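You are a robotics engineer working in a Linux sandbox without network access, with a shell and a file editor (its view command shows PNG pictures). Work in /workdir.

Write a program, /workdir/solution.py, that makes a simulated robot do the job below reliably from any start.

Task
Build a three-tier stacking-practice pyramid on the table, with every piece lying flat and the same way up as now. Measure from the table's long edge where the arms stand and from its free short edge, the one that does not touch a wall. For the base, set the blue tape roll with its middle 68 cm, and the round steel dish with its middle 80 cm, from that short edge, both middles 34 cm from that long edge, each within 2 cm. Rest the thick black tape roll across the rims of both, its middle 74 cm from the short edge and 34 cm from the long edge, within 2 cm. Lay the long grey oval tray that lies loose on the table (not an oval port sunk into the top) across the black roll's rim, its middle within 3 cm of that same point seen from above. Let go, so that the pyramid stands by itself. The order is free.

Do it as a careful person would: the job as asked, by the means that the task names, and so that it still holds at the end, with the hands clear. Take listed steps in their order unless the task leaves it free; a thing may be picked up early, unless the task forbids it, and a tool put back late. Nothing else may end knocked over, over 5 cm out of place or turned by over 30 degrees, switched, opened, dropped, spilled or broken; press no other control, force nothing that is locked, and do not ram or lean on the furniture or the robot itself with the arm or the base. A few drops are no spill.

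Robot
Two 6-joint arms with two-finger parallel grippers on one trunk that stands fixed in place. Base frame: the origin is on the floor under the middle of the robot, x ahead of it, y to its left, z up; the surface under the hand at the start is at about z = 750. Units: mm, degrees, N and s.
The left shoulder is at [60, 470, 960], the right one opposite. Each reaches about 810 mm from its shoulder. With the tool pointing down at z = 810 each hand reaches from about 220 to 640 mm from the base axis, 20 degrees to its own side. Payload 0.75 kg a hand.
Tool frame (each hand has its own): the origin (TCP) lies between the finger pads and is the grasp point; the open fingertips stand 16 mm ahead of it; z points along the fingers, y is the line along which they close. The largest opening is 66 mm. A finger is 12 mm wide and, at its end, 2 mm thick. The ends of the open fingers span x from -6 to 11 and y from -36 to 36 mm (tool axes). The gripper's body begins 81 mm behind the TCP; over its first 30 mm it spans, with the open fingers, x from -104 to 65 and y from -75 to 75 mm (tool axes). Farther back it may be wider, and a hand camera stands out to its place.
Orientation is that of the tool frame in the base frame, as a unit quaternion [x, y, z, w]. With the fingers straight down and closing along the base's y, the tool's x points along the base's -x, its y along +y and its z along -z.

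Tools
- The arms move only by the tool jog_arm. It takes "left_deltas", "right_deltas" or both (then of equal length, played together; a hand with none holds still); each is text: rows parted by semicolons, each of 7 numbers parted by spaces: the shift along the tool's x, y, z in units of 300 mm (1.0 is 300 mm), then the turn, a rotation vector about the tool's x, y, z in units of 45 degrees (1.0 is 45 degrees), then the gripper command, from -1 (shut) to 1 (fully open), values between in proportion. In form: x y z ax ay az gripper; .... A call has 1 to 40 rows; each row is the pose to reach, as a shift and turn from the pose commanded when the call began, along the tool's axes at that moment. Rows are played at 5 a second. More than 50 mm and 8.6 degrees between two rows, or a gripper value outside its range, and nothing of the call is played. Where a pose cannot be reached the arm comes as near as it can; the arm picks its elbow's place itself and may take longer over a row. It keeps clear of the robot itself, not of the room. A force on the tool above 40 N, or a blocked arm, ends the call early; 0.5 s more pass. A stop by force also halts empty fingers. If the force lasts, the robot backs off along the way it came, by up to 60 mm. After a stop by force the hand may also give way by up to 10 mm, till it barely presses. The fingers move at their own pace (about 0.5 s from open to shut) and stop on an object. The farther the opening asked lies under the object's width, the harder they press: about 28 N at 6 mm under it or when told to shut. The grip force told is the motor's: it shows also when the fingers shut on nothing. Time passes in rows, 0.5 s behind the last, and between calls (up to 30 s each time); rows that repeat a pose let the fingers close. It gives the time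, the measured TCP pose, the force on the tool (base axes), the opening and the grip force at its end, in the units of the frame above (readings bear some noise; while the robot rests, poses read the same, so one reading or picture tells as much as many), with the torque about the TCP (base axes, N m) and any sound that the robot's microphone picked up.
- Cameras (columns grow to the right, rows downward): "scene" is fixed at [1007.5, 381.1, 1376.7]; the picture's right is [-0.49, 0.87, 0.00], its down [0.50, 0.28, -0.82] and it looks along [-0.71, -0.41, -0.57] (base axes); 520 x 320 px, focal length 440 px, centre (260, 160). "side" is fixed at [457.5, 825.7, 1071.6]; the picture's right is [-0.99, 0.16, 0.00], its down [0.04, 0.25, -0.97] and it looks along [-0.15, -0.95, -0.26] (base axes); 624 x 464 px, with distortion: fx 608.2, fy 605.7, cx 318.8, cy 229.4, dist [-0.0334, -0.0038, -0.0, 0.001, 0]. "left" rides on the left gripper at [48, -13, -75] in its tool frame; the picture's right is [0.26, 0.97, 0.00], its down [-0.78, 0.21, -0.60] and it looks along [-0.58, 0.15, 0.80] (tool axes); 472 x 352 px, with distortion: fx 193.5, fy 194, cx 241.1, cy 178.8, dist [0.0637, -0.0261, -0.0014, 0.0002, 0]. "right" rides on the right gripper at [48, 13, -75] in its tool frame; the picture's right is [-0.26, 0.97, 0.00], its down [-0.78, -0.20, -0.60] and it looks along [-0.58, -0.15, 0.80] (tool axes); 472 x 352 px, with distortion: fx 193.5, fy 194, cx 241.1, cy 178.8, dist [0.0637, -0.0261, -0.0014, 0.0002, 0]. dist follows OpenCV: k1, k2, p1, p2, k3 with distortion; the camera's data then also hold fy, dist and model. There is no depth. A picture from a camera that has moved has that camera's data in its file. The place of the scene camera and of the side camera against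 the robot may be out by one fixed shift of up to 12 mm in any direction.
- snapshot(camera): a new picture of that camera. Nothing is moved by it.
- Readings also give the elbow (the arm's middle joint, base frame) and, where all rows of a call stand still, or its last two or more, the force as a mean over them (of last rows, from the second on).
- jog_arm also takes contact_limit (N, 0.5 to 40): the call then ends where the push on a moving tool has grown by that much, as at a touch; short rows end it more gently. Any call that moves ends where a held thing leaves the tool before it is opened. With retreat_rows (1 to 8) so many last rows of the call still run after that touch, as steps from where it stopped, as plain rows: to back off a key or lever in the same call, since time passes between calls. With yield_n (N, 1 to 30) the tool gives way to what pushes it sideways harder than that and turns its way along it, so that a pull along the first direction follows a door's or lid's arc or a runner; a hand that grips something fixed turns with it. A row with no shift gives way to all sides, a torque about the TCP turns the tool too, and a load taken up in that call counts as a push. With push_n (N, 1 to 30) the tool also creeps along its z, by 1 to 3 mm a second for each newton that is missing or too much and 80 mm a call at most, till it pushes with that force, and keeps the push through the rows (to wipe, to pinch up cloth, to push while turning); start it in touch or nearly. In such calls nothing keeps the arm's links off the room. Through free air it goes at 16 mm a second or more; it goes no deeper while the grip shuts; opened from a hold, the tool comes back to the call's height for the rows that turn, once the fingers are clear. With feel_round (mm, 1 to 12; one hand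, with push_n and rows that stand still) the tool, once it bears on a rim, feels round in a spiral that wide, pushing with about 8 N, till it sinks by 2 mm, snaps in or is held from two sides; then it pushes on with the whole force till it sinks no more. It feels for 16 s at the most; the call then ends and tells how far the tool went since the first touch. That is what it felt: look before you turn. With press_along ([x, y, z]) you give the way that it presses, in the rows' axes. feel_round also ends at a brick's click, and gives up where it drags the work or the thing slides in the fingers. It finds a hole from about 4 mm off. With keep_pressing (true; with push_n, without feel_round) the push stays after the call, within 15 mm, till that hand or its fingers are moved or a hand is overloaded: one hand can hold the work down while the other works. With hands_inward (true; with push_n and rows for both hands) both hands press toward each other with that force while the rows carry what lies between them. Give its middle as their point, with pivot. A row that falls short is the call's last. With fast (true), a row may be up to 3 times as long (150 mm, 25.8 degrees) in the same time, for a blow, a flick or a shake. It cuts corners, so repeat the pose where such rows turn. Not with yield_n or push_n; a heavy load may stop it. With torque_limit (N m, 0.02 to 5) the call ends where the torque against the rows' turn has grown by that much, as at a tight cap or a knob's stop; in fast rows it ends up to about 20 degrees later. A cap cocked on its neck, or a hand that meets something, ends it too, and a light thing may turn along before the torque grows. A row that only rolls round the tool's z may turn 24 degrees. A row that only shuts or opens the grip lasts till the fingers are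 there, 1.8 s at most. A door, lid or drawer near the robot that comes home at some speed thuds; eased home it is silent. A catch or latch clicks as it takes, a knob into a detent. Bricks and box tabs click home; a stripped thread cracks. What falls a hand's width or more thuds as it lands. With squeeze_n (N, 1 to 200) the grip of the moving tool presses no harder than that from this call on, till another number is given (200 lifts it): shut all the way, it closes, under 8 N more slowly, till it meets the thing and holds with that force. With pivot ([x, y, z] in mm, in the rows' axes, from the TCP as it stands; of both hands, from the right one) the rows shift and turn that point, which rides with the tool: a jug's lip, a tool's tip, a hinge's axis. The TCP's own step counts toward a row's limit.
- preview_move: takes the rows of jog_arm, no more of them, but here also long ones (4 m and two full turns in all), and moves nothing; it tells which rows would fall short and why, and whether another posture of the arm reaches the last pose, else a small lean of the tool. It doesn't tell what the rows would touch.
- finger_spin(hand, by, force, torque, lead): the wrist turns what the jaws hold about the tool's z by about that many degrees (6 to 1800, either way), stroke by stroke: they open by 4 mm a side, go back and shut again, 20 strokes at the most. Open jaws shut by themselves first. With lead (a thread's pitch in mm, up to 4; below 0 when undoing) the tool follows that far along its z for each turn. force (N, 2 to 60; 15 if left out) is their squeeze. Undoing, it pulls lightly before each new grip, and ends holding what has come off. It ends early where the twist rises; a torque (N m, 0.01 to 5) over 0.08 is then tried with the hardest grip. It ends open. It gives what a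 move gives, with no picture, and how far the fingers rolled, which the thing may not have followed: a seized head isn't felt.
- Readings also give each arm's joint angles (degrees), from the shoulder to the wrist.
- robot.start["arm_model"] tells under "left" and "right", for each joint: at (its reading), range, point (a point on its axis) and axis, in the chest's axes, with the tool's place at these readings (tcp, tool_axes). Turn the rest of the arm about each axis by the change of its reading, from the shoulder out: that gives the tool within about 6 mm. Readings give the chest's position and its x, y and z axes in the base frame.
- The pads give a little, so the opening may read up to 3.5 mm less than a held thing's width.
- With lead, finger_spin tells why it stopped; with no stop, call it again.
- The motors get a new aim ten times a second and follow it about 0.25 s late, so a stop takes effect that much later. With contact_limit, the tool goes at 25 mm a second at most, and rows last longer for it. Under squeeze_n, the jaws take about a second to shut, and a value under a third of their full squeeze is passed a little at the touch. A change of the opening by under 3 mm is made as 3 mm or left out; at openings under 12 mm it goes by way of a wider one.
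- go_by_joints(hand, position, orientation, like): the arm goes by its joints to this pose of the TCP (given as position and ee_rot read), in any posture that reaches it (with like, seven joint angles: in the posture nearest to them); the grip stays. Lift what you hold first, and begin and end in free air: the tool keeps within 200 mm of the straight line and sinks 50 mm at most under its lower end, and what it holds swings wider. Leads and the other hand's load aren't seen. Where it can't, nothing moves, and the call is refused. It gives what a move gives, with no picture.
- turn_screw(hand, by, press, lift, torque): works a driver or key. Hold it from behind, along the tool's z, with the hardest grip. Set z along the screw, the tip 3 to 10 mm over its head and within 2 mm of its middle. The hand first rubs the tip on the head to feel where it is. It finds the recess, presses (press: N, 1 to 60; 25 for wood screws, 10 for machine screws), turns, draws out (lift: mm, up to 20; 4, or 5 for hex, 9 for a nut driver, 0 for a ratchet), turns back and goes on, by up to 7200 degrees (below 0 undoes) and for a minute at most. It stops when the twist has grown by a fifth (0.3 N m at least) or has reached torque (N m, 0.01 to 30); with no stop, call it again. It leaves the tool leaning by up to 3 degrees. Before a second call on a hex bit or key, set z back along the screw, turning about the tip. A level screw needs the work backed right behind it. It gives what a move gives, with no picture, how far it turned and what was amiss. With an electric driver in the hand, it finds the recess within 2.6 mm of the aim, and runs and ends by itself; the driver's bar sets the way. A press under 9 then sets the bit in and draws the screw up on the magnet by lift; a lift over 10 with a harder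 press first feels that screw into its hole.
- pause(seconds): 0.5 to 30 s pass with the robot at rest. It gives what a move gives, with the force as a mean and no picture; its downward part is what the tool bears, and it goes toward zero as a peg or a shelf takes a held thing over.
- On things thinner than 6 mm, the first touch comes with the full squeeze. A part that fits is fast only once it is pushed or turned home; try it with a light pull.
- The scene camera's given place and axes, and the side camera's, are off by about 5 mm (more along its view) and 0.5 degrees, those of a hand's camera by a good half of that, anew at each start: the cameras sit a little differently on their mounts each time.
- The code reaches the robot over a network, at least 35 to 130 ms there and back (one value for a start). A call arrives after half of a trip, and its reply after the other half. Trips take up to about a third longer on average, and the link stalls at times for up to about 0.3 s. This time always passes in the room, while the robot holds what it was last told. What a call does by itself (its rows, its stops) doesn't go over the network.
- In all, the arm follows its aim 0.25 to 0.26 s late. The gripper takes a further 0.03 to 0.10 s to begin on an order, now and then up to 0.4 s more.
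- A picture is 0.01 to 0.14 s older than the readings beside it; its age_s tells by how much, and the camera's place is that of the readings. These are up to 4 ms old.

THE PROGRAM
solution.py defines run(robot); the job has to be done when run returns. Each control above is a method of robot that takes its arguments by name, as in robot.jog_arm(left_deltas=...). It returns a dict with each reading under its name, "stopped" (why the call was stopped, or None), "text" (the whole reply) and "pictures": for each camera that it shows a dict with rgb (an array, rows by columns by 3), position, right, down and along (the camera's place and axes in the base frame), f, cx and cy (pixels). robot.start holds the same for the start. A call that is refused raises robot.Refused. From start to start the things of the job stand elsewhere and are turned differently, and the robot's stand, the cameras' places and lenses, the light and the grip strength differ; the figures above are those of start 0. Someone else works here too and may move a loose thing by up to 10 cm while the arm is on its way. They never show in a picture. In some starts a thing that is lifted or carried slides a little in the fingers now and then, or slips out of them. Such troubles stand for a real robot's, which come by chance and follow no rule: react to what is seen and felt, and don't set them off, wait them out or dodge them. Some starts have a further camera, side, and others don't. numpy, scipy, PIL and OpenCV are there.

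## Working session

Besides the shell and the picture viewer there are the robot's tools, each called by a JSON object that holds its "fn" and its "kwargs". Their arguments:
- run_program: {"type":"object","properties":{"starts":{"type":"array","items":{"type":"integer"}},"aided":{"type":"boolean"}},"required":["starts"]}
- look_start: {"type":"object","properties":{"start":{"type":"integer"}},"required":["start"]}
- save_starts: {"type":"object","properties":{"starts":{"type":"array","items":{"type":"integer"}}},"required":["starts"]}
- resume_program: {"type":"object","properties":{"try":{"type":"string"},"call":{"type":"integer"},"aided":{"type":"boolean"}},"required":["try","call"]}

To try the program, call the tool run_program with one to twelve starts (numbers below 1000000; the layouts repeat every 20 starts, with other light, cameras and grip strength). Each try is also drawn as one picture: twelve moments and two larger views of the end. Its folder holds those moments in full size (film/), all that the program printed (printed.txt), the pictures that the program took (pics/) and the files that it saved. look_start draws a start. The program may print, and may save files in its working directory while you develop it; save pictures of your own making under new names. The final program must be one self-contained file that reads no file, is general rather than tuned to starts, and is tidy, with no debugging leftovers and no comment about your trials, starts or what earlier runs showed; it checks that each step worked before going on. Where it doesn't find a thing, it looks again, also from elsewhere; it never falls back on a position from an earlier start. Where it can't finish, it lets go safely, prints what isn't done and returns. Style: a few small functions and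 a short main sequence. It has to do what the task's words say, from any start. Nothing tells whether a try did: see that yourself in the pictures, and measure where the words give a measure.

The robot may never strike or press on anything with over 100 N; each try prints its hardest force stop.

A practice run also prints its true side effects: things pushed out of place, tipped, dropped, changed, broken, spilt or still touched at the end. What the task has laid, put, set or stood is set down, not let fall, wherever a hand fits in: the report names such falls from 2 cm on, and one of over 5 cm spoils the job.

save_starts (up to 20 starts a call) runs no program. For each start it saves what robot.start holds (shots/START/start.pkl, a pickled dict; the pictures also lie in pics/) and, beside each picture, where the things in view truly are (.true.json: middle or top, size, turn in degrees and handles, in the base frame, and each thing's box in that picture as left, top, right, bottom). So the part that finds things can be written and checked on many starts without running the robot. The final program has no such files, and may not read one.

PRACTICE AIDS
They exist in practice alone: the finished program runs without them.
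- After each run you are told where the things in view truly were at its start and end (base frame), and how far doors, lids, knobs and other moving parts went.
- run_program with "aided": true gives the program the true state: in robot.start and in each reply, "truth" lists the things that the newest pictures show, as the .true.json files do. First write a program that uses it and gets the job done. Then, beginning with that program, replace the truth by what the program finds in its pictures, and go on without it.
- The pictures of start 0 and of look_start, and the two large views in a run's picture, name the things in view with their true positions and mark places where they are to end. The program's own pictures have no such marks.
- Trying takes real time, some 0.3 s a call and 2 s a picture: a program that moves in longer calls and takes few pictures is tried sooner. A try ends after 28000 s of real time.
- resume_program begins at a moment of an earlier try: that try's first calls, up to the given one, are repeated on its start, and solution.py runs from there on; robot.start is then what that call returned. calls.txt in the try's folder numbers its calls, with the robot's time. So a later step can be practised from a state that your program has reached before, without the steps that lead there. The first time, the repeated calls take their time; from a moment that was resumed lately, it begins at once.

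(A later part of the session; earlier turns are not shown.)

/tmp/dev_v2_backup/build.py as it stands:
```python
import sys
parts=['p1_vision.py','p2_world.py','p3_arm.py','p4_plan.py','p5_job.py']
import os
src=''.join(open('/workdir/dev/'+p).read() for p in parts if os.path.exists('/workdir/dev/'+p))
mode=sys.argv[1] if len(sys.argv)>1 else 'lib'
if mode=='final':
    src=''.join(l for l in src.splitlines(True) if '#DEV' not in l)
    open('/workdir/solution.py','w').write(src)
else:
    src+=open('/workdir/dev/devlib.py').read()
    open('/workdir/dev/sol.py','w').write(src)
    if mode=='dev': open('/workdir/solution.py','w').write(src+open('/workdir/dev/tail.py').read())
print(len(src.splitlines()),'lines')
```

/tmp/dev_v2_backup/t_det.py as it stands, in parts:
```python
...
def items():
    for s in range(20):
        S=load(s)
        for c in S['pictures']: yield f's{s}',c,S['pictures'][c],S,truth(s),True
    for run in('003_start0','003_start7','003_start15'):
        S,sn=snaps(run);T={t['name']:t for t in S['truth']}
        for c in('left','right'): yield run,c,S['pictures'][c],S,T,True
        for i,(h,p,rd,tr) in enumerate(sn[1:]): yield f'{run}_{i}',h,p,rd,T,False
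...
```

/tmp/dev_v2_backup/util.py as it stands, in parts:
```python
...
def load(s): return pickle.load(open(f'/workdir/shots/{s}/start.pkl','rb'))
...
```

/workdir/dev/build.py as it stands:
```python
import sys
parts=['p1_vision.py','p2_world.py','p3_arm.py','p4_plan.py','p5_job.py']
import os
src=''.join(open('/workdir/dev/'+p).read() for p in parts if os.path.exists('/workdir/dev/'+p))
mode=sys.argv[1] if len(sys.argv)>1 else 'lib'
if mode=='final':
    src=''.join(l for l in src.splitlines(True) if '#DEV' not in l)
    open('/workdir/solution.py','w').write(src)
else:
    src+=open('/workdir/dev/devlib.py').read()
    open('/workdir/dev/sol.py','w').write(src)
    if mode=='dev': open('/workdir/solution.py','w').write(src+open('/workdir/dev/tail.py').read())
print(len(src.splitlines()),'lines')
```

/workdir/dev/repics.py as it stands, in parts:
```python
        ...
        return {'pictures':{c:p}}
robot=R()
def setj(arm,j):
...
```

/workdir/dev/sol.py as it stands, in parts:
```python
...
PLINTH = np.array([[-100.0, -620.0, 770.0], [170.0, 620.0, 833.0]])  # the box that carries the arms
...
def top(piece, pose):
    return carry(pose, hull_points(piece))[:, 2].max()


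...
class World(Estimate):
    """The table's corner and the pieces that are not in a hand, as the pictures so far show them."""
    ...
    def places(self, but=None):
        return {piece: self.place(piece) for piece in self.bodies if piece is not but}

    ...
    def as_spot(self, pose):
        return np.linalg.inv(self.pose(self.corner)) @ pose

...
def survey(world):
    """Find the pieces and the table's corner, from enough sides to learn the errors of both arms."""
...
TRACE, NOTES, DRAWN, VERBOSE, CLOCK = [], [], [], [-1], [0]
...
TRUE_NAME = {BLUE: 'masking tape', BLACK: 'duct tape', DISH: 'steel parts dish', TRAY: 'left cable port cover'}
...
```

```bash
cd /workdir/dev && cat > t_corner.py <<'EOF'
"""Survey-only replay of logged runs; error of the pieces' places against the corner, for variants of the plinth mask."""
import sys,pickle,glob,json,os
sys.path.insert(0,'/workdir/dev')
import numpy as np, sol
from sol import *
class End(BaseException): pass
def truth(n):
    d=json.load(open(f'/workdir/shots/{n%20}/pics/000_scene.true.json'))
    d=d if isinstance(d,list) else d.get('things',d)
    return {t['name']:t for t in d}
def robot_of(start,log):
    class R:
        class Refused(Exception): pass
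        def __init__(s): s.start=start; s.i=0
        def __getattr__(s,name):
            def call(**kw):
                if name=='snapshot':
                    while s.i<len(log) and log[s.i][0]!='snapshot': s.i+=1
                    if s.i>=len(log) or log[s.i][1]!=kw: raise End
                    s.i+=1; return log[s.i-1][2]
                j=s.i
                while j<len(log) and log[j][0]!='snapshot': j+=1
                if j>=len(log): raise End
                return [l for l in log[:j] if l[0]!='snapshot'][-1][2]
            return call
    return R()
def one(run,low):
    sol.PLINTH[0,2]=low
    start,log=pickle.load(open(f'/workdir/runs/{run}/log.pkl','rb'))
    w=World(robot_of(start,log)); S=[]
    a0=w.accept
    def acc(view,body,marks,limit=30):
        ok=a0(view,body,marks,limit)
        if body is w.corner: S.append('%.0f%s'%(sol.TRACE[-1],'' if ok else 'x'))
        return ok
    w.accept=acc
    try: survey(w)
    except (End,Mishap) as e: return None
    T=truth(int(run.split('start')[1])); top=T['left table side']['top']; c=np.array([top[0]-400,top[1]+740])
    E=[w.as_spot(P)[:2,3]-(np.array(T[TRUE_NAME[p]]['centre'][:2])-c) for p,P in w.places().items() if TRUE_NAME[p] in T]
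    return c,np.median(E,0),S
if __name__=='__main__':
    runs=[f.split('/')[3] for f in sorted(glob.glob('/workdir/runs/*/log.pkl')) if f.split('/')[3]>='009']
    for run in runs[int(sys.argv[1])::2]:
        a,b=one(run,770),one(run,740)
        if a and b: print(run,a[0],'old',a[1],'new',b[1],' '.join(a[2]),'|',' '.join(b[2]),flush=True)
        else: print(run,'n/a',a is None,b is None,flush=True)
EOF
(OMP_NUM_THREADS=1 python t_corner.py 0 > /tmp/c0.txt 2>&1 &) ; OMP_NUM_THREADS=1 python t_corner.py 1 > /tmp/c1.txt 2>&1; sleep 10; sort /tmp/c0.txt /tmp/c1.txt | cut -c1-190
```

```text
009_start15 [100. 750.] old [-2.  -3.9] new [-2.  -3.9] 1 1 3 1 | 1 1 3 1
009_start16 [150. 750.] old [-0.3 -1.9] new [-0.2 -1.7] 1 1 3 3 | 2 1 4 3
009_start17 [200. 700.] old [-0.1 -0.1] new [-1.9  0.3] 1 1 2 3 14 | 1 1 2 4 2
009_start18 [100. 850.] old [-3.6  1.7] new [-3.6  1.7] 1 1 3 1 | 1 1 3 1
009_start19 [150. 750.] old [-1.1  0.4] new [-1.   0.3] 1 1 3 1 0 | 1 1 3 1 0
009_start27 [250. 850.] old [-1.2 -3.4] new [-1.3 -3.6] 0 1 4 2 10 1 4 9 2 4 3 | 0 1 4 2 10 1 4 7 2 4 3
009_start29 [200. 800.] old [-1.7 -2.3] new [-1.8 -2.3] 1 1 3 3 1 4 | 1 1 3 3 1 2
010_start40 [150. 750.] old [-6.1  2. ] new [-2.3 -0.7] 8 5 4 | 1 1 3 2 1
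010_start41 [100. 800.] old [ 2.2 -1.3] new [ 2.2 -1.3] 2 1 1 2 | 2 1 1 2
010_start42 [200. 800.] old [-1.3  0.7] new [-1.7  0.8] 1 2 2 2 2 4 7 | 1 2 2 2 3 3 3
010_start43 [150. 750.] old [-1.8 -1.3] new [-1.3 -1.5] 1 1 3 1 | 1 1 3 1
010_start44 [150. 750.] old [ 0.8 -2.3] new [ 1.  -2.4] 1 1 2 1 | 1 1 3 1
010_start45 [150. 800.] old [-3.1  1.3] new [-1.7  0.9] 2 2 3 2 | 2 2 2 2
010_start46 [150. 750.] old [-1.4 -0.5] new [-0.8 -0.5] 1 1 4 3 | 1 1 3 4
010_start48 [150. 750.] old [ 2.4 -2.2] new [ 2.3 -2.1] 1 2 2 | 1 1 2 2
013_start200 [150. 750.] old [-2.9 -1.6] new [-2.9 -1.6] 1 3 2 2 | 1 1 3 3 3
013_start201 [100. 800.] old [-0.9 -1.2] new [-0.9 -1.2] 1 1 2 1 | 1 1 2 1
013_start3117 [200. 700.] old [-1.6 -1.5] new [-3.  -0.2] 1 1 2 5 1 13 | 1 1 3 5 2
014_start12 [150. 750.] old [ 0.2 -1.7] new [ 1.1 -1.7] 0 1 3 2 | 1 1 3 2
014_start16 [150. 750.] old [ 0.6 -2.4] new [ 0.5 -2.3] 2 2 3 3 | 1 1 4 2
014_start18 [100. 850.] old [-2.1  2.1] new [-2.1  2.1] 1 1 2 2 | 1 1 2 2
014_start2 [200. 800.] old [-1.3  0.4] new [-2.2  0.9] 1 1 3 3 1 4 | 1 1 3 3 1 0
014_start200 [150. 750.] old [-2.5 -1.4] new [-2.5 -1.4] 1 1 3 2 1 | 1 0 3 3 3
014_start201 [100. 800.] old [-2.3 -0.6] new [-2.3 -0.6] 1 1 2 1 | 1 1 2 1
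014_start203 [150. 750.] old [-5.5 -1.6] new [-4.7 -1.6] 1 1 3 2 | 1 1 3 2
014_start205 [150. 800.] old [-1.9 -1.3] new [-0.4 -2. ] 1 1 2 1 | 0 0 2 1
014_start3117 [200. 700.] old [ 0.2 -0.4] new [-0.9 -0.2] 1 1 3 5 4 | 1 1 3 5
014_start41 [100. 800.] old [-0.1  0.6] new [-0.1  0.6] 3 1 3 2 | 3 1 3 2
015_start114 [100. 850.] old [-2.4 -4.4] new [-2.4 -4.4] 2 1 4 1 | 2 1 4 1
015_start12 [150. 750.] old [ 0.8 -1.7] new [ 1.  -1.7] 2 2 | 1 1 3 2
015_start2 [200. 800.] old [-1.4  0.2] new [-2.4  0.7] 1 1 4 3 2 3 | 1 1 3 3 1 0
015_start203 [150. 750.] old [-1.4 -3.4] new [-1.3 -3.5] 2 3 1 | 2 1 3 1
015_start205 [150. 800.] old [-1.4 -0.4] new [-1.2 -0.9] 1 1 3 1 | 1 0 3 1
015_start306 [150. 750.] old [-7.1  3.4] new [-1.6 -0.3] 21 8 9 | 1 1 4 3
015_start309 [200. 800.] old [-2.1 -1. ] new [-1.8 -1.2] 2 2 2 3 3 4 | 2 2 2 3 3 12
015_start316 [150. 750.] old [-0.1  0.2] new [-0.1  0.2] 1 0 2 3 | 1 0 2 3
015_start327 [250. 850.] old [-0.9 -5.4] new [-0.9 -5.5] 1 1 4 3 12 4 13 1 7 4 | 1 1 4 3 12 4 14 2 7 4
015_start41 [100. 800.] old [ 1.5 -0.1] new [ 1.5 -0.1] 3 1 3 2 | 3 1 3 2
023_start5126 [150. 750.] old [-0.8 -2.1] new [-0.5 -2.2] 1 0 4 2 | 0 0 4 2
024_start201 [100. 800.] old [-1.7 -0.6] new [-1.7 -0.6] 1 1 2 1 | 1 1 2 1
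024_start205 [150. 800.] old [-0.1 -0.7] new [-0.3 -0.7] 1 1 3 1 | 1 1 2 1
024_start3117 [200. 700.] old [-1.7 -2.2] new [-0.5 -0.4] 1 1 3 3 1 14 | 1 1 3 2
024_start327 [250. 850.] old [-1.1 -4.6] new [-1.1 -4.6] 1 1 4 3 14 2 2 17 1 5 5 | 1 1 4 3 13 2 3 16 1 5 5
024_start41 [100. 800.] old [ 2.6 -0.4] new [ 2.6 -0.4] 2 1 3 2 | 2 1 3 2
024_start5126 [150. 750.] old [-0.6 -2.2] new [-0.2 -2.3] 1 1 3 2 | 1 1 3 2
029_start12 [150. 750.] old [-0.3 -1.7] new [-0.3 -1.8] 1 1 3 3 | 1 1 3 3
029_start316 [150. 750.] old [0.6 0.3] new [0.8 0.3] 1 1 3 4 | 1 1 3 3
029_start6010 [200. 800.] old [ 0.1 -2. ] new [-1.5 -1.2] 1 1 2 2 1 8 | 1 1 3 2 1
031_start7176 [150. 750.] old [0.5 0. ] new [ 1.2 -0.2] 1 2 2 3 | 1 1 2 2
```

```bash
cd /workdir/dev && sed 's/^robot=R()/robot=R(); sol.PLINTH[0,2]=740/' repics.py > /tmp/rp2.py && sed -i '3a sys.path.insert(0,"/workdir/dev")' /tmp/rp2.py && python /tmp/rp2.py 030_start7176 031_start7176 | cut -c1-200 | (head -6; echo ...; tail -4); python /tmp/rp2.py 031_start7176 031_start7176 | cut -c1-200 | head -6
```

```text
  edge [17 11] sur 1 True [152.7 745.9 750. ] from [ 332.7  613.7 1002.3]
  edge [22 10] sur 2 True [152.2 745.  750. ] from [ 361.4  599.9 1104.8]
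  edge [33  9] sur 2 True [151.1 745.5 750. ] from [ 315.5  501.9 1117.5]
  edge [25  7] sur 3 True [149.9 747.7 750. ] from [ 316.5  388.6 1158. ]
35 corner [149.8 747.6] -0.16 blu*[ 221. -504.] ste*[ 300.3 -809.3] bla*[ 108.3 -666. ] ova*[  76.7 -904.6] sur [1. 2. 2. 3. 5. 6. 4. 4.]
38 corner [149.8 747.9] -0.16 blu*[ 221.1 -504.2] ste[ 300.4 -809.6] bla[ 108.3 -666.3] ova[  76.8 -904.9] sur [3.]
...
  edge [16 11] sur 1 True [154.2 746.1 750. ] from [ 333.8  614.8 1001.5]
  edge [22 10] sur 1 True [153.5 745.5 750. ] from [ 361.1  600.3 1105.5]
  edge [34  9] sur 2 True [152.5 745.9 750. ] from [ 317.3  501.8 1118.2]
  edge [24  7] sur 2 True [151.8 748.1 750. ] from [ 317.3  389.3 1158.1]
35 corner [152. 748.] -0.14 blu*[ 221.1 -503.7] ste*[ 300.1 -808.9] bla*[ 108.2 -665.7] ova*[  76.2 -904.1] sur [1. 1. 2. 2. 5. 6. 4. 3.]
38 corner [152.  748.4] -0.14 blu*[ 221.2 -504. ] ste[ 300.2 -809.3] bla[ 108.3 -666. ] ova[  76.2 -904.4] sur [3.]
```

```bash
cd /workdir && sed -i 's/^PLINTH = .*/PLINTH = np.array([[-100.0, -620.0, 740.0], [170.0, 620.0, 833.0]])  # the box that carries the arms/' dev/p1_vision.py && python dev/build.py lib && python dev/build.py final && cp solution.py dev/final_v5.py && diff dev/final_v4.py solution.py; python -m py_compile solution.py && grep -c DEV solution.py; awk 'length>120' solution.py | wc -l
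```

```text
1133 lines
1064 lines
20c20
< PLINTH = np.array([[-100.0, -620.0, 770.0], [170.0, 620.0, 833.0]])  # the box that carries the arms
---
> PLINTH = np.array([[-100.0, -620.0, 740.0], [170.0, 620.0, 833.0]])  # the box that carries the arms
0
0
```

{"fn": "run_program", "kwargs": {"starts": [8000,8021,8044,8068,8091,8113,8134,8155,8177,8199]}}

```text
start 8000: the program ran to its end; ended at 198 s after 140 calls; force stops 0; side effects: none; picture: runs/032_start8000/film.png
truly, at the start (base frame, mm): masking tape middle [402.0, 287.0, 762.0], turned -90.0 degrees; left table side top [550.0, 10.0, 750.0], turned -90.0 degrees; steel parts dish middle [479.0, -198.0, 762.0], turned -14.0 degrees; duct tape middle [328.0, 92.0, 774.0], turned 47.0 degrees; left cable port cover middle [227.0, -246.0, 761.0], turned -90.0 degrees; slotted screw middle [520.0, 356.0, 787.0], turned to 1080.0 degrees (shut 0.0, open 1080.0); screw practice block middle [520.0, 406.0, 767.0], turned -90.0 degrees
truly, at the end (base frame, mm): masking tape middle [499.0, 64.0, 762.0], turned -90.0 degrees; left table side top [550.0, 10.0, 750.0], turned -90.0 degrees; steel parts dish middle [488.0, -50.0, 762.0], turned -9.0 degrees; duct tape middle [489.0, 9.0, 799.0], turned 44.0 degrees; left cable port cover middle [493.0, 10.0, 834.0], turned -152.0 degrees; slotted screw middle [520.0, 356.0, 787.0], turned to 1080.0 degrees (shut 0.0, open 1080.0); big cross-head screw middle [520.0, 456.0, 788.0], turned to 1080.0 degrees (shut 0.0, open 1080.0); screw practice block middle [520.0, 406.0, 767.0], turned -90.0 degrees; steel stud plate middle [350.0, 600.0, 762.0], turned -90.0 degrees; battery tester slider middle [525.0, 652.0, 778.0],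 slid to -0.0 (shut 0.0, open 16.0); battery tester middle [550.0, 620.0, 765.0], turned -90.0 degrees
truly, parts that move: slotted screw turns from 0 (shut) to 1080 (open) degrees: 1080 at the start, 1080 to 1080 on the way, 1080 at the end; big cross-head screw turns from 0 (shut) to 1080 (open) degrees: 1080 at the start, 1080 to 1080 on the way, 1080 at the end; battery tester slider slides from 0 (shut) to 16 (open) mm: -0 at the start, -0 to -0 on the way, -0 at the end; test box switch turns from -9 (shut) to 9 (open) degrees: -9 at the start, -9 to -9 on the way, -9 at the end; small cross-head screw turns from 0 (shut) to 1080 (open) degrees: 1080 at the start, 1080 to 1080 on the way, 1080 at the end
The pyramid stands.

start 8021: the program ran to its end; ended at 205 s after 138 calls; force stops 0; side effects: none; picture: runs/032_start8021/film.png
truly, at the start (base frame, mm): masking tape middle [370.0, 113.0, 762.0], turned -80.0 degrees; left table side top [500.0, 60.0, 750.0], turned -90.0 degrees; steel parts dish middle [380.0, -238.0, 762.0], turned -90.0 degrees; duct tape middle [295.0, -40.0, 774.0], turned -94.0 degrees; left cable port cover middle [271.0, -221.0, 761.0], turned -90.0 degrees; screw practice block middle [470.0, 312.0, 767.0], turned -90.0 degrees
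truly, at the end (base frame, mm): masking tape middle [440.0, 119.0, 762.0], turned -83.0 degrees; left table side top [500.0, 60.0, 750.0], turned -90.0 degrees; steel parts dish middle [436.0, -2.0, 762.0], turned -90.0 degrees; duct tape middle [437.0, 59.0, 799.0], turned -94.0 degrees; left cable port cover middle [440.0, 57.0, 834.0], turned -152.0 degrees; big cross-head screw middle [470.0, 362.0, 788.0], turned to 1080.0 degrees (shut 0.0, open 1080.0); screw practice block middle [470.0, 312.0, 767.0], turned -90.0 degrees; right wing nut middle [300.0, 620.0, 771.0], turned -90.0 degrees; steel stud plate middle [300.0, 650.0, 762.0], turned -90.0 degrees; left wing nut middle [300.0, 680.0, 771.0], turned -90.0 degrees; big cross-head screwdriver middle [395.0, -725.0, 760.0], turned -72.0 degrees; battery tester middle [500.0, 670.0, 765.0], turned -90.0 degrees; battery tester slider middle [475.0, 702.0, 778.0], slid to -0.0 (shut 0.0, open 16.0)
truly, parts that move: left tray link turns from 0 (shut) to 120 (open) degrees: 120 at the start, 120 to 120 on the way, 120 at the end; big cross-head screw turns from 0 (shut) to 1080 (open) degrees: 1080 at the start, 1080 to 1080 on the way, 1080 at the end; battery tester slider slides from 0 (shut) to 16 (open) mm: -0 at the start, -0 to -0 on the way, -0 at the end; test box switch turns from -9 (shut) to 9 (open) degrees: -9 at the start, -9 to -9 on the way, -9 at the end; slotted screw turns from 0 (shut) to 1080 (open) degrees: 1080 at the start, 1080 to 1080 on the way, 1080 at the end; small cross-head screw turns from 0 (shut) to 1080 (open) degrees: 1080 at the start, 1080 to 1080 on the way, 1080 at the end
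The pyramid stands.

start 8044: the program ran to its end; ended at 201 s after 144 calls; force stops 0; side effects: none; picture: runs/032_start8044/film.png
truly, at the start (base frame, mm): masking tape middle [296.0, 228.0, 762.0], turned -95.0 degrees; left table side top [550.0, 10.0, 750.0], turned -90.0 degrees; steel parts dish middle [377.0, -200.0, 762.0], turned -90.0 degrees; duct tape middle [292.0, -46.0, 774.0], turned -4.0 degrees; left cable port cover middle [235.0, -261.0, 761.0], turned -90.0 degrees; screw practice block middle [467.0, 350.0, 767.0], turned -90.0 degrees
truly, at the end (base frame, mm): masking tape middle [495.0, 71.0, 762.0], turned -110.0 degrees; left table side top [550.0, 10.0, 750.0], turned -90.0 degrees; steel parts dish middle [492.0, -45.0, 762.0], turned -91.0 degrees; duct tape middle [489.0, 11.0, 799.0], turned 14.0 degrees; left cable port cover middle [489.0, 12.0, 834.0], turned -150.0 degrees; big cross-head screw middle [467.0, 400.0, 788.0], turned to 1080.0 degrees (shut 0.0, open 1080.0); screw practice block middle [467.0, 350.0, 767.0], turned -90.0 degrees; right wing nut middle [350.0, 570.0, 771.0], turned -90.0 degrees; steel stud plate middle [350.0, 600.0, 762.0], turned -90.0 degrees; left wing nut middle [350.0, 630.0, 771.0], turned -90.0 degrees; battery tester slider middle [525.0, 653.0, 778.0], slid to -0.0 (shut 0.0, open 16.0); battery tester middle [550.0, 620.0, 765.0], turned -90.0 degrees
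truly, parts that move: big cross-head screw turns from 0 (shut) to 1080 (open) degrees: 1080 at the start, 1080 to 1080 on the way, 1080 at the end; battery tester slider slides from 0 (shut) to 16 (open) mm: -0 at the start, -0 to -0 on the way, -0 at the end; slotted screw turns from 0 (shut) to 1080 (open) degrees: 1080 at the start, 1080 to 1080 on the way, 1080 at the end
The pyramid stands.

start 8068: the program ran to its end; ended at 201 s after 133 calls; force stops 0; side effects: none; picture: runs/032_start8068/film.png
truly, at the start (base frame, mm): masking tape middle [440.0, 127.0, 762.0], turned 87.0 degrees; left table side top [550.0, 10.0, 750.0], turned -90.0 degrees; steel parts dish middle [488.0, -191.0, 762.0], turned -178.0 degrees; duct tape middle [326.0, -24.0, 774.0], turned 175.0 degrees; left cable port cover middle [388.0, -236.0, 761.0], turned -90.0 degrees; screw practice block middle [520.0, 311.0, 767.0], turned -90.0 degrees
truly, at the end (base frame, mm): masking tape middle [489.0, 72.0, 762.0], turned 103.0 degrees; left table side top [550.0, 10.0, 750.0], turned -90.0 degrees; steel parts dish middle [490.0, -50.0, 762.0], turned -178.0 degrees; duct tape middle [487.0, 15.0, 799.0], turned 176.0 degrees; left cable port cover middle [482.0, 12.0, 834.0], turned -102.0 degrees; big cross-head screw middle [520.0, 361.0, 788.0], turned to 1080.0 degrees (shut 0.0, open 1080.0); right wing nut middle [350.0, 570.0, 771.0], turned -90.0 degrees; screw practice block middle [520.0, 311.0, 767.0], turned -90.0 degrees; steel stud plate middle [350.0, 600.0, 762.0], turned -90.0 degrees; left wing nut middle [350.0, 630.0, 771.0], turned -90.0 degrees; battery tester slider middle [525.0, 652.0, 778.0], slid to -0.0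 (shut 0.0, open 16.0); battery tester middle [550.0, 620.0, 765.0], turned -90.0 degrees
truly, parts that move: big cross-head screw turns from 0 (shut) to 1080 (open) degrees: 1080 at the start, 1080 to 1080 on the way, 1080 at the end; battery tester slider slides from 0 (shut) to 16 (open) mm: -0 at the start, -0 to -0 on the way, -0 at the end; test box switch turns from -9 (shut) to 9 (open) degrees: -9 at the start, -9 to -9 on the way, -9 at the end; slotted screw turns from 0 (shut) to 1080 (open) degrees: 1080 at the start, 1080 to 1080 on the way, 1080 at the end; small cross-head screw turns from 0 (shut) to 1080 (open) degrees: 1080 at the start, 1080 to 1080 on the way, 1080 at the end
The pyramid stands.

start 8091: the program ran to its end; ended at 215 s after 149 calls; force stops 0; side effects: none; picture: runs/032_start8091/film.png
truly, at the start (base frame, mm): masking tape middle [321.0, 185.0, 762.0], turned -168.0 degrees; left table side top [600.0, -40.0, 750.0], turned -90.0 degrees; steel parts dish middle [405.0, -250.0, 762.0], turned -90.0 degrees; duct tape middle [358.0, -13.0, 774.0], turned 27.0 degrees; left cable port cover middle [235.0, -258.0, 761.0], turned -90.0 degrees; screw practice block middle [495.0, 300.0, 767.0], turned -90.0 degrees; big cross-head screw middle [495.0, 350.0, 788.0], turned to 1080.0 degrees (shut 0.0, open 1080.0)
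truly, at the end (base frame, mm): masking tape middle [547.0, 21.0, 762.0], turned -167.0 degrees; left table side top [600.0, -40.0, 750.0], turned -90.0 degrees; steel parts dish middle [549.0, -98.0, 762.0], turned -73.0 degrees; duct tape middle [546.0, -39.0, 799.0], turned 28.0 degrees; left cable port cover middle [546.0, -40.0, 834.0], turned -153.0 degrees; big cross-head screw middle [495.0, 350.0, 788.0], turned to 1080.0 degrees (shut 0.0, open 1080.0); right wing nut middle [400.0, 520.0, 771.0], turned -90.0 degrees; screw practice block middle [495.0, 300.0, 767.0], turned -90.0 degrees; slotted screw middle [495.0, 250.0, 787.0], turned to 1080.0 degrees (shut 0.0, open 1080.0); steel stud plate middle [400.0, 550.0, 762.0], turned -90.0 degrees; left wing nut middle [400.0, 580.0, 771.0], turned -90.0 degrees; battery tester slider middle [575.0, 602.0, 778.0], slid to -0.0 (shut 0.0, open 16.0); battery tester middle [600.0, 570.0, 765.0], turned -90.0 degrees
truly, parts that move: big cross-head screw turns from 0 (shut) to 1080 (open) degrees: 1080 at the start, 1080 to 1080 on the way, 1080 at the end; battery tester slider slides from 0 (shut) to 16 (open) mm: -0 at the start, -0 to -0 on the way, -0 at the end; test box switch turns from -9 (shut) to 9 (open) degrees: -9 at the start, -9 to -9 on the way, -9 at the end; slotted screw turns from 0 (shut) to 1080 (open) degrees: 1080 at the start, 1080 to 1080 on the way, 1080 at the end
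Looking again: the fingers did not get round the steel dish.
The pyramid stands.

start 8113: the program ran to its end; ended at 207 s after 145 calls; force stops 0; side effects: none; picture: runs/032_start8113/film.png
truly, at the start (base frame, mm): masking tape middle [338.0, 313.0, 762.0], turned -6.0 degrees; left table side top [550.0, 10.0, 750.0], turned -90.0 degrees; steel parts dish middle [501.0, -200.0, 762.0], turned 0.0 degrees; duct tape middle [277.0, 19.0, 774.0], turned -11.0 degrees; left cable port cover middle [292.0, -172.0, 761.0], turned -90.0 degrees; screw practice block middle [520.0, 383.0, 767.0], turned -90.0 degrees
truly, at the end (base frame, mm): masking tape middle [491.0, 72.0, 762.0], turned 19.0 degrees; left table side top [550.0, 10.0, 750.0], turned -90.0 degrees; steel parts dish middle [491.0, -52.0, 762.0], turned -1.0 degrees; duct tape middle [500.0, 14.0, 799.0], turned -6.0 degrees; left cable port cover middle [497.0, 11.0, 834.0], turned -108.0 degrees; right wing nut middle [350.0, 570.0, 771.0], turned -90.0 degrees; screw practice block middle [520.0, 383.0, 767.0], turned -90.0 degrees; steel stud plate middle [350.0, 600.0, 762.0], turned -90.0 degrees; left wing nut middle [350.0, 630.0, 771.0], turned -90.0 degrees; battery tester slider middle [525.0, 652.0, 778.0], slid to -0.0 (shut 0.0, open 16.0); battery tester middle [550.0, 620.0, 765.0], turned -90.0 degrees
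truly, parts that move: big cross-head screw turns from 0 (shut) to 1080 (open) degrees: 1080 at the start, 1080 to 1080 on the way, 1080 at the end; battery tester slider slides from 0 (shut) to 16 (open) mm: -0 at the start, -0 to -0 on the way, -0 at the end; small cross-head screw turns from 0 (shut) to 1080 (open) degrees: 1080 at the start, 1080 to 1080 on the way, 1080 at the end; test box switch turns from -9 (shut) to 9 (open) degrees: -9 at the start, -9 to -9 on the way, -9 at the end; slotted screw turns from 0 (shut) to 1080 (open) degrees: 1080 at the start, 1080 to 1080 on the way, 1080 at the end
Looking again: the blue tape roll is not where it was.
The pyramid stands.

start 8134: the program ran to its end; ended at 200 s after 140 calls; force stops 0; side effects: none; picture: runs/032_start8134/film.png
truly, at the start (base frame, mm): masking tape middle [248.0, 379.0, 762.0], turned 3.0 degrees; left table side top [500.0, 110.0, 750.0], turned -90.0 degrees; steel parts dish middle [430.0, -75.0, 762.0], turned 6.0 degrees; duct tape middle [285.0, 195.0, 774.0], turned 132.0 degrees; left cable port cover middle [254.0, -130.0, 761.0], turned -90.0 degrees; screw practice block middle [470.0, 512.0, 767.0], turned -90.0 degrees
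truly, at the end (base frame, mm): masking tape middle [441.0, 174.0, 762.0], turned 7.0 degrees; left table side top [500.0, 110.0, 750.0], turned -90.0 degrees; steel parts dish middle [446.0, 56.0, 762.0], turned -26.0 degrees; duct tape middle [442.0, 114.0, 799.0], turned 132.0 degrees; left cable port cover middle [445.0, 110.0, 834.0], turned -77.0 degrees; screw practice block middle [470.0, 512.0, 767.0], turned -90.0 degrees; big cross-head screwdriver middle [395.0, -675.0, 760.0], turned -72.0 degrees; right wing nut middle [300.0, 670.0, 771.0], turned -90.0 degrees; left tray link middle [658.0, -557.0, 851.0], turned to 120.0 degrees (shut 0.0, open 120.0); mains tester screwdriver middle [464.0, -669.0, 756.0], turned -61.0 degrees; steel stud plate middle [300.0, 700.0, 762.0], turned -90.0 degrees
truly, parts that move: left tray link turns from 0 (shut) to 120 (open) degrees: 120 at the start, 120 to 120 on the way, 120 at the end; toolbox latch turns from 0 (shut) to 160 (open) degrees: 160 at the start, 160 to 160 on the way, 160 at the end; slotted screw turns from 0 (shut) to 1080 (open) degrees: 1080 at the start, 1080 to 1080 on the way, 1080 at the end; battery tester slider slides from 0 (shut) to 16 (open) mm: -0 at the start, -0 to -0 on the way, -0 at the end; big cross-head screw turns from 0 (shut) to 1080 (open) degrees: 1080 at the start, 1080 to 1080 on the way, 1080 at the end; small cross-head screw turns from 0 (shut) to 1080 (open) degrees: 1080 at the start, 1080 to 1080 on the way, 1080 at the end; test box switch turns from -9 (shut) to 9 (open) degrees: -9 at the start, -9 to -9 on the way, -9 at the end
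Looking again: the blue tape roll is not where it was.
The pyramid stands.

start 8155: the program ran to its end; ended at 179 s after 127 calls; force stops 0; side effects: none; picture: runs/032_start8155/film.png
truly, at the start (base frame, mm): masking tape middle [322.0, 216.0, 762.0], turned 1.0 degrees; left table side top [500.0, 10.0, 750.0], turned -90.0 degrees; steel parts dish middle [413.0, -109.0, 762.0], turned 101.0 degrees; duct tape middle [259.0, 13.0, 774.0], turned 75.0 degrees; left cable port cover middle [267.0, -267.0, 761.0], turned -90.0 degrees; screw practice block middle [439.0, 350.0, 767.0], turned -90.0 degrees
truly, at the end (base frame, mm): masking tape middle [442.0, 75.0, 762.0], turned 0.0 degrees; left table side top [500.0, 10.0, 750.0], turned -90.0 degrees; steel parts dish middle [443.0, -46.0, 762.0], turned 103.0 degrees; duct tape middle [440.0, 15.0, 799.0], turned 74.0 degrees; left cable port cover middle [444.0, 17.0, 834.0], turned -149.0 degrees; screw practice block middle [439.0, 350.0, 767.0], turned -90.0 degrees; right wing nut middle [300.0, 570.0, 771.0], turned -90.0 degrees; steel stud plate middle [300.0, 600.0, 762.0], turned -90.0 degrees; left wing nut middle [300.0, 630.0, 771.0], turned -90.0 degrees; battery tester slider middle [475.0, 652.0, 778.0], slid to -0.0 (shut 0.0, open 16.0); battery tester middle [500.0, 620.0, 765.0], turned -90.0 degrees; double-a battery middle [608.0, 572.0, 757.0], turned 8.0 degrees
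truly, parts that move: big cross-head screw turns from 0 (shut) to 1080 (open) degrees: 1080 at the start, 1080 to 1080 on the way, 1080 at the end; battery tester slider slides from 0 (shut) to 16 (open) mm: -0 at the start, -0 to -0 on the way, -0 at the end; test box switch turns from -9 (shut) to 9 (open) degrees: -9 at the start, -9 to -9 on the way, -9 at the end; slotted screw turns from 0 (shut) to 1080 (open) degrees: 1080 at the start, 1080 to 1080 on the way, 1080 at the end; small cross-head screw turns from 0 (shut) to 1080 (open) degrees: 1080 at the start, 1080 to 1080 on the way, 1080 at the end
The pyramid stands.

start 8177: the program ran to its end; ended at 314 s after 196 calls; force stops 0; side effects: none; picture: runs/032_start8177/film.png
truly, at the start (base frame, mm): masking tape middle [373.0, 154.0, 762.0], turned -13.0 degrees; left table side top [600.0, -40.0, 750.0], turned -90.0 degrees; steel parts dish middle [425.0, -250.0, 762.0], turned -90.0 degrees; duct tape middle [368.0, -106.0, 774.0], turned -116.0 degrees; left cable port cover middle [230.0, -268.0, 761.0], turned -90.0 degrees; screw practice block middle [515.0, 300.0, 767.0], turned -90.0 degrees
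truly, at the end (base frame, mm): masking tape middle [543.0, 21.0, 762.0], turned -10.0 degrees; left table side top [600.0, -40.0, 750.0], turned -90.0 degrees; steel parts dish middle [541.0, -98.0, 762.0], turned -88.0 degrees; duct tape middle [542.0, -38.0, 799.0], turned -120.0 degrees; left cable port cover middle [539.0, -41.0, 834.0], turned -149.0 degrees; big cross-head screw middle [515.0, 350.0, 788.0], turned to 1080.0 degrees (shut 0.0, open 1080.0); steel stud plate middle [400.0, 550.0, 762.0], turned -90.0 degrees; screw practice block middle [515.0, 300.0, 767.0], turned -90.0 degrees; battery tester slider middle [575.0, 603.0, 778.0], slid to -0.0 (shut 0.0, open 16.0); battery tester middle [600.0, 570.0, 765.0], turned -90.0 degrees
truly, parts that move: big cross-head screw turns from 0 (shut) to 1080 (open) degrees: 1080 at the start, 1080 to 1080 on the way, 1080 at the end; battery tester slider slides from 0 (shut) to 16 (open) mm: -0 at the start, -0 to -0 on the way, -0 at the end; slotted screw turns from 0 (shut) to 1080 (open) degrees: 1080 at the start, 1080 to 1080 on the way, 1080 at the end; small cross-head screw turns from 0 (shut) to 1080 (open) degrees: 1080 at the start, 1080 to 1080 on the way, 1080 at the end
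The pyramid stands.

start 8199: the program ran to its end; ended at 205 s after 148 calls; force stops 0; side effects: none; picture: runs/032_start8199/film.png
truly, at the start (base frame, mm): masking tape middle [287.0, 190.0, 762.0], turned 97.0 degrees; left table side top [550.0, 10.0, 750.0], turned -90.0 degrees; steel parts dish middle [517.0, -182.0, 762.0], turned -176.0 degrees; duct tape middle [296.0, -61.0, 774.0], turned 17.0 degrees; left cable port cover middle [291.0, -319.0, 761.0], turned -90.0 degrees; screw practice block middle [520.0, 271.0, 767.0], turned -90.0 degrees
truly, at the end (base frame, mm): masking tape middle [495.0, 68.0, 762.0], turned 95.0 degrees; left table side top [550.0, 10.0, 750.0], turned -90.0 degrees; steel parts dish middle [487.0, -50.0, 762.0], turned 160.0 degrees; duct tape middle [496.0, 16.0, 799.0], turned 23.0 degrees; left cable port cover middle [484.0, 10.0, 834.0], turned -104.0 degrees; big cross-head screw middle [520.0, 321.0, 788.0], turned to 1080.0 degrees (shut 0.0, open 1080.0); right wing nut middle [350.0, 570.0, 771.0], turned -90.0 degrees; small cross-head screw middle [520.0, 271.0, 787.0], turned to 1080.0 degrees (shut 0.0, open 1080.0); screw practice block middle [520.0, 271.0, 767.0], turned -90.0 degrees; slotted screw middle [520.0, 221.0, 787.0], turned to 1080.0 degrees (shut 0.0, open 1080.0); steel stud plate middle [350.0, 600.0, 762.0], turned -90.0 degrees; battery tester slider middle [525.0, 653.0, 778.0], slid to -0.0 (shut 0.0, open 16.0); battery tester middle [550.0, 620.0, 765.0], turned -90.0 degrees
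truly, parts that move: slotted screw turns from 0 (shut) to 1080 (open) degrees: 1080 at the start, 1080 to 1080 on the way, 1080 at the end; big cross-head screw turns from 0 (shut) to 1080 (open) degrees: 1080 at the start, 1080 to 1080 on the way, 1080 at the end; battery tester slider slides from 0 (shut) to 16 (open) mm: -0 at the start, -0 to -0 on the way, -0 at the end; left tray link turns from 0 (shut) to 120 (open) degrees: 120 at the start, 120 to 120 on the way, 120 at the end; small cross-head screw turns from 0 (shut) to 1080 (open) degrees: 1080 at the start, 1080 to 1080 on the way, 1080 at the end
Looking again: the steel dish is not where it was.
The pyramid stands.
```

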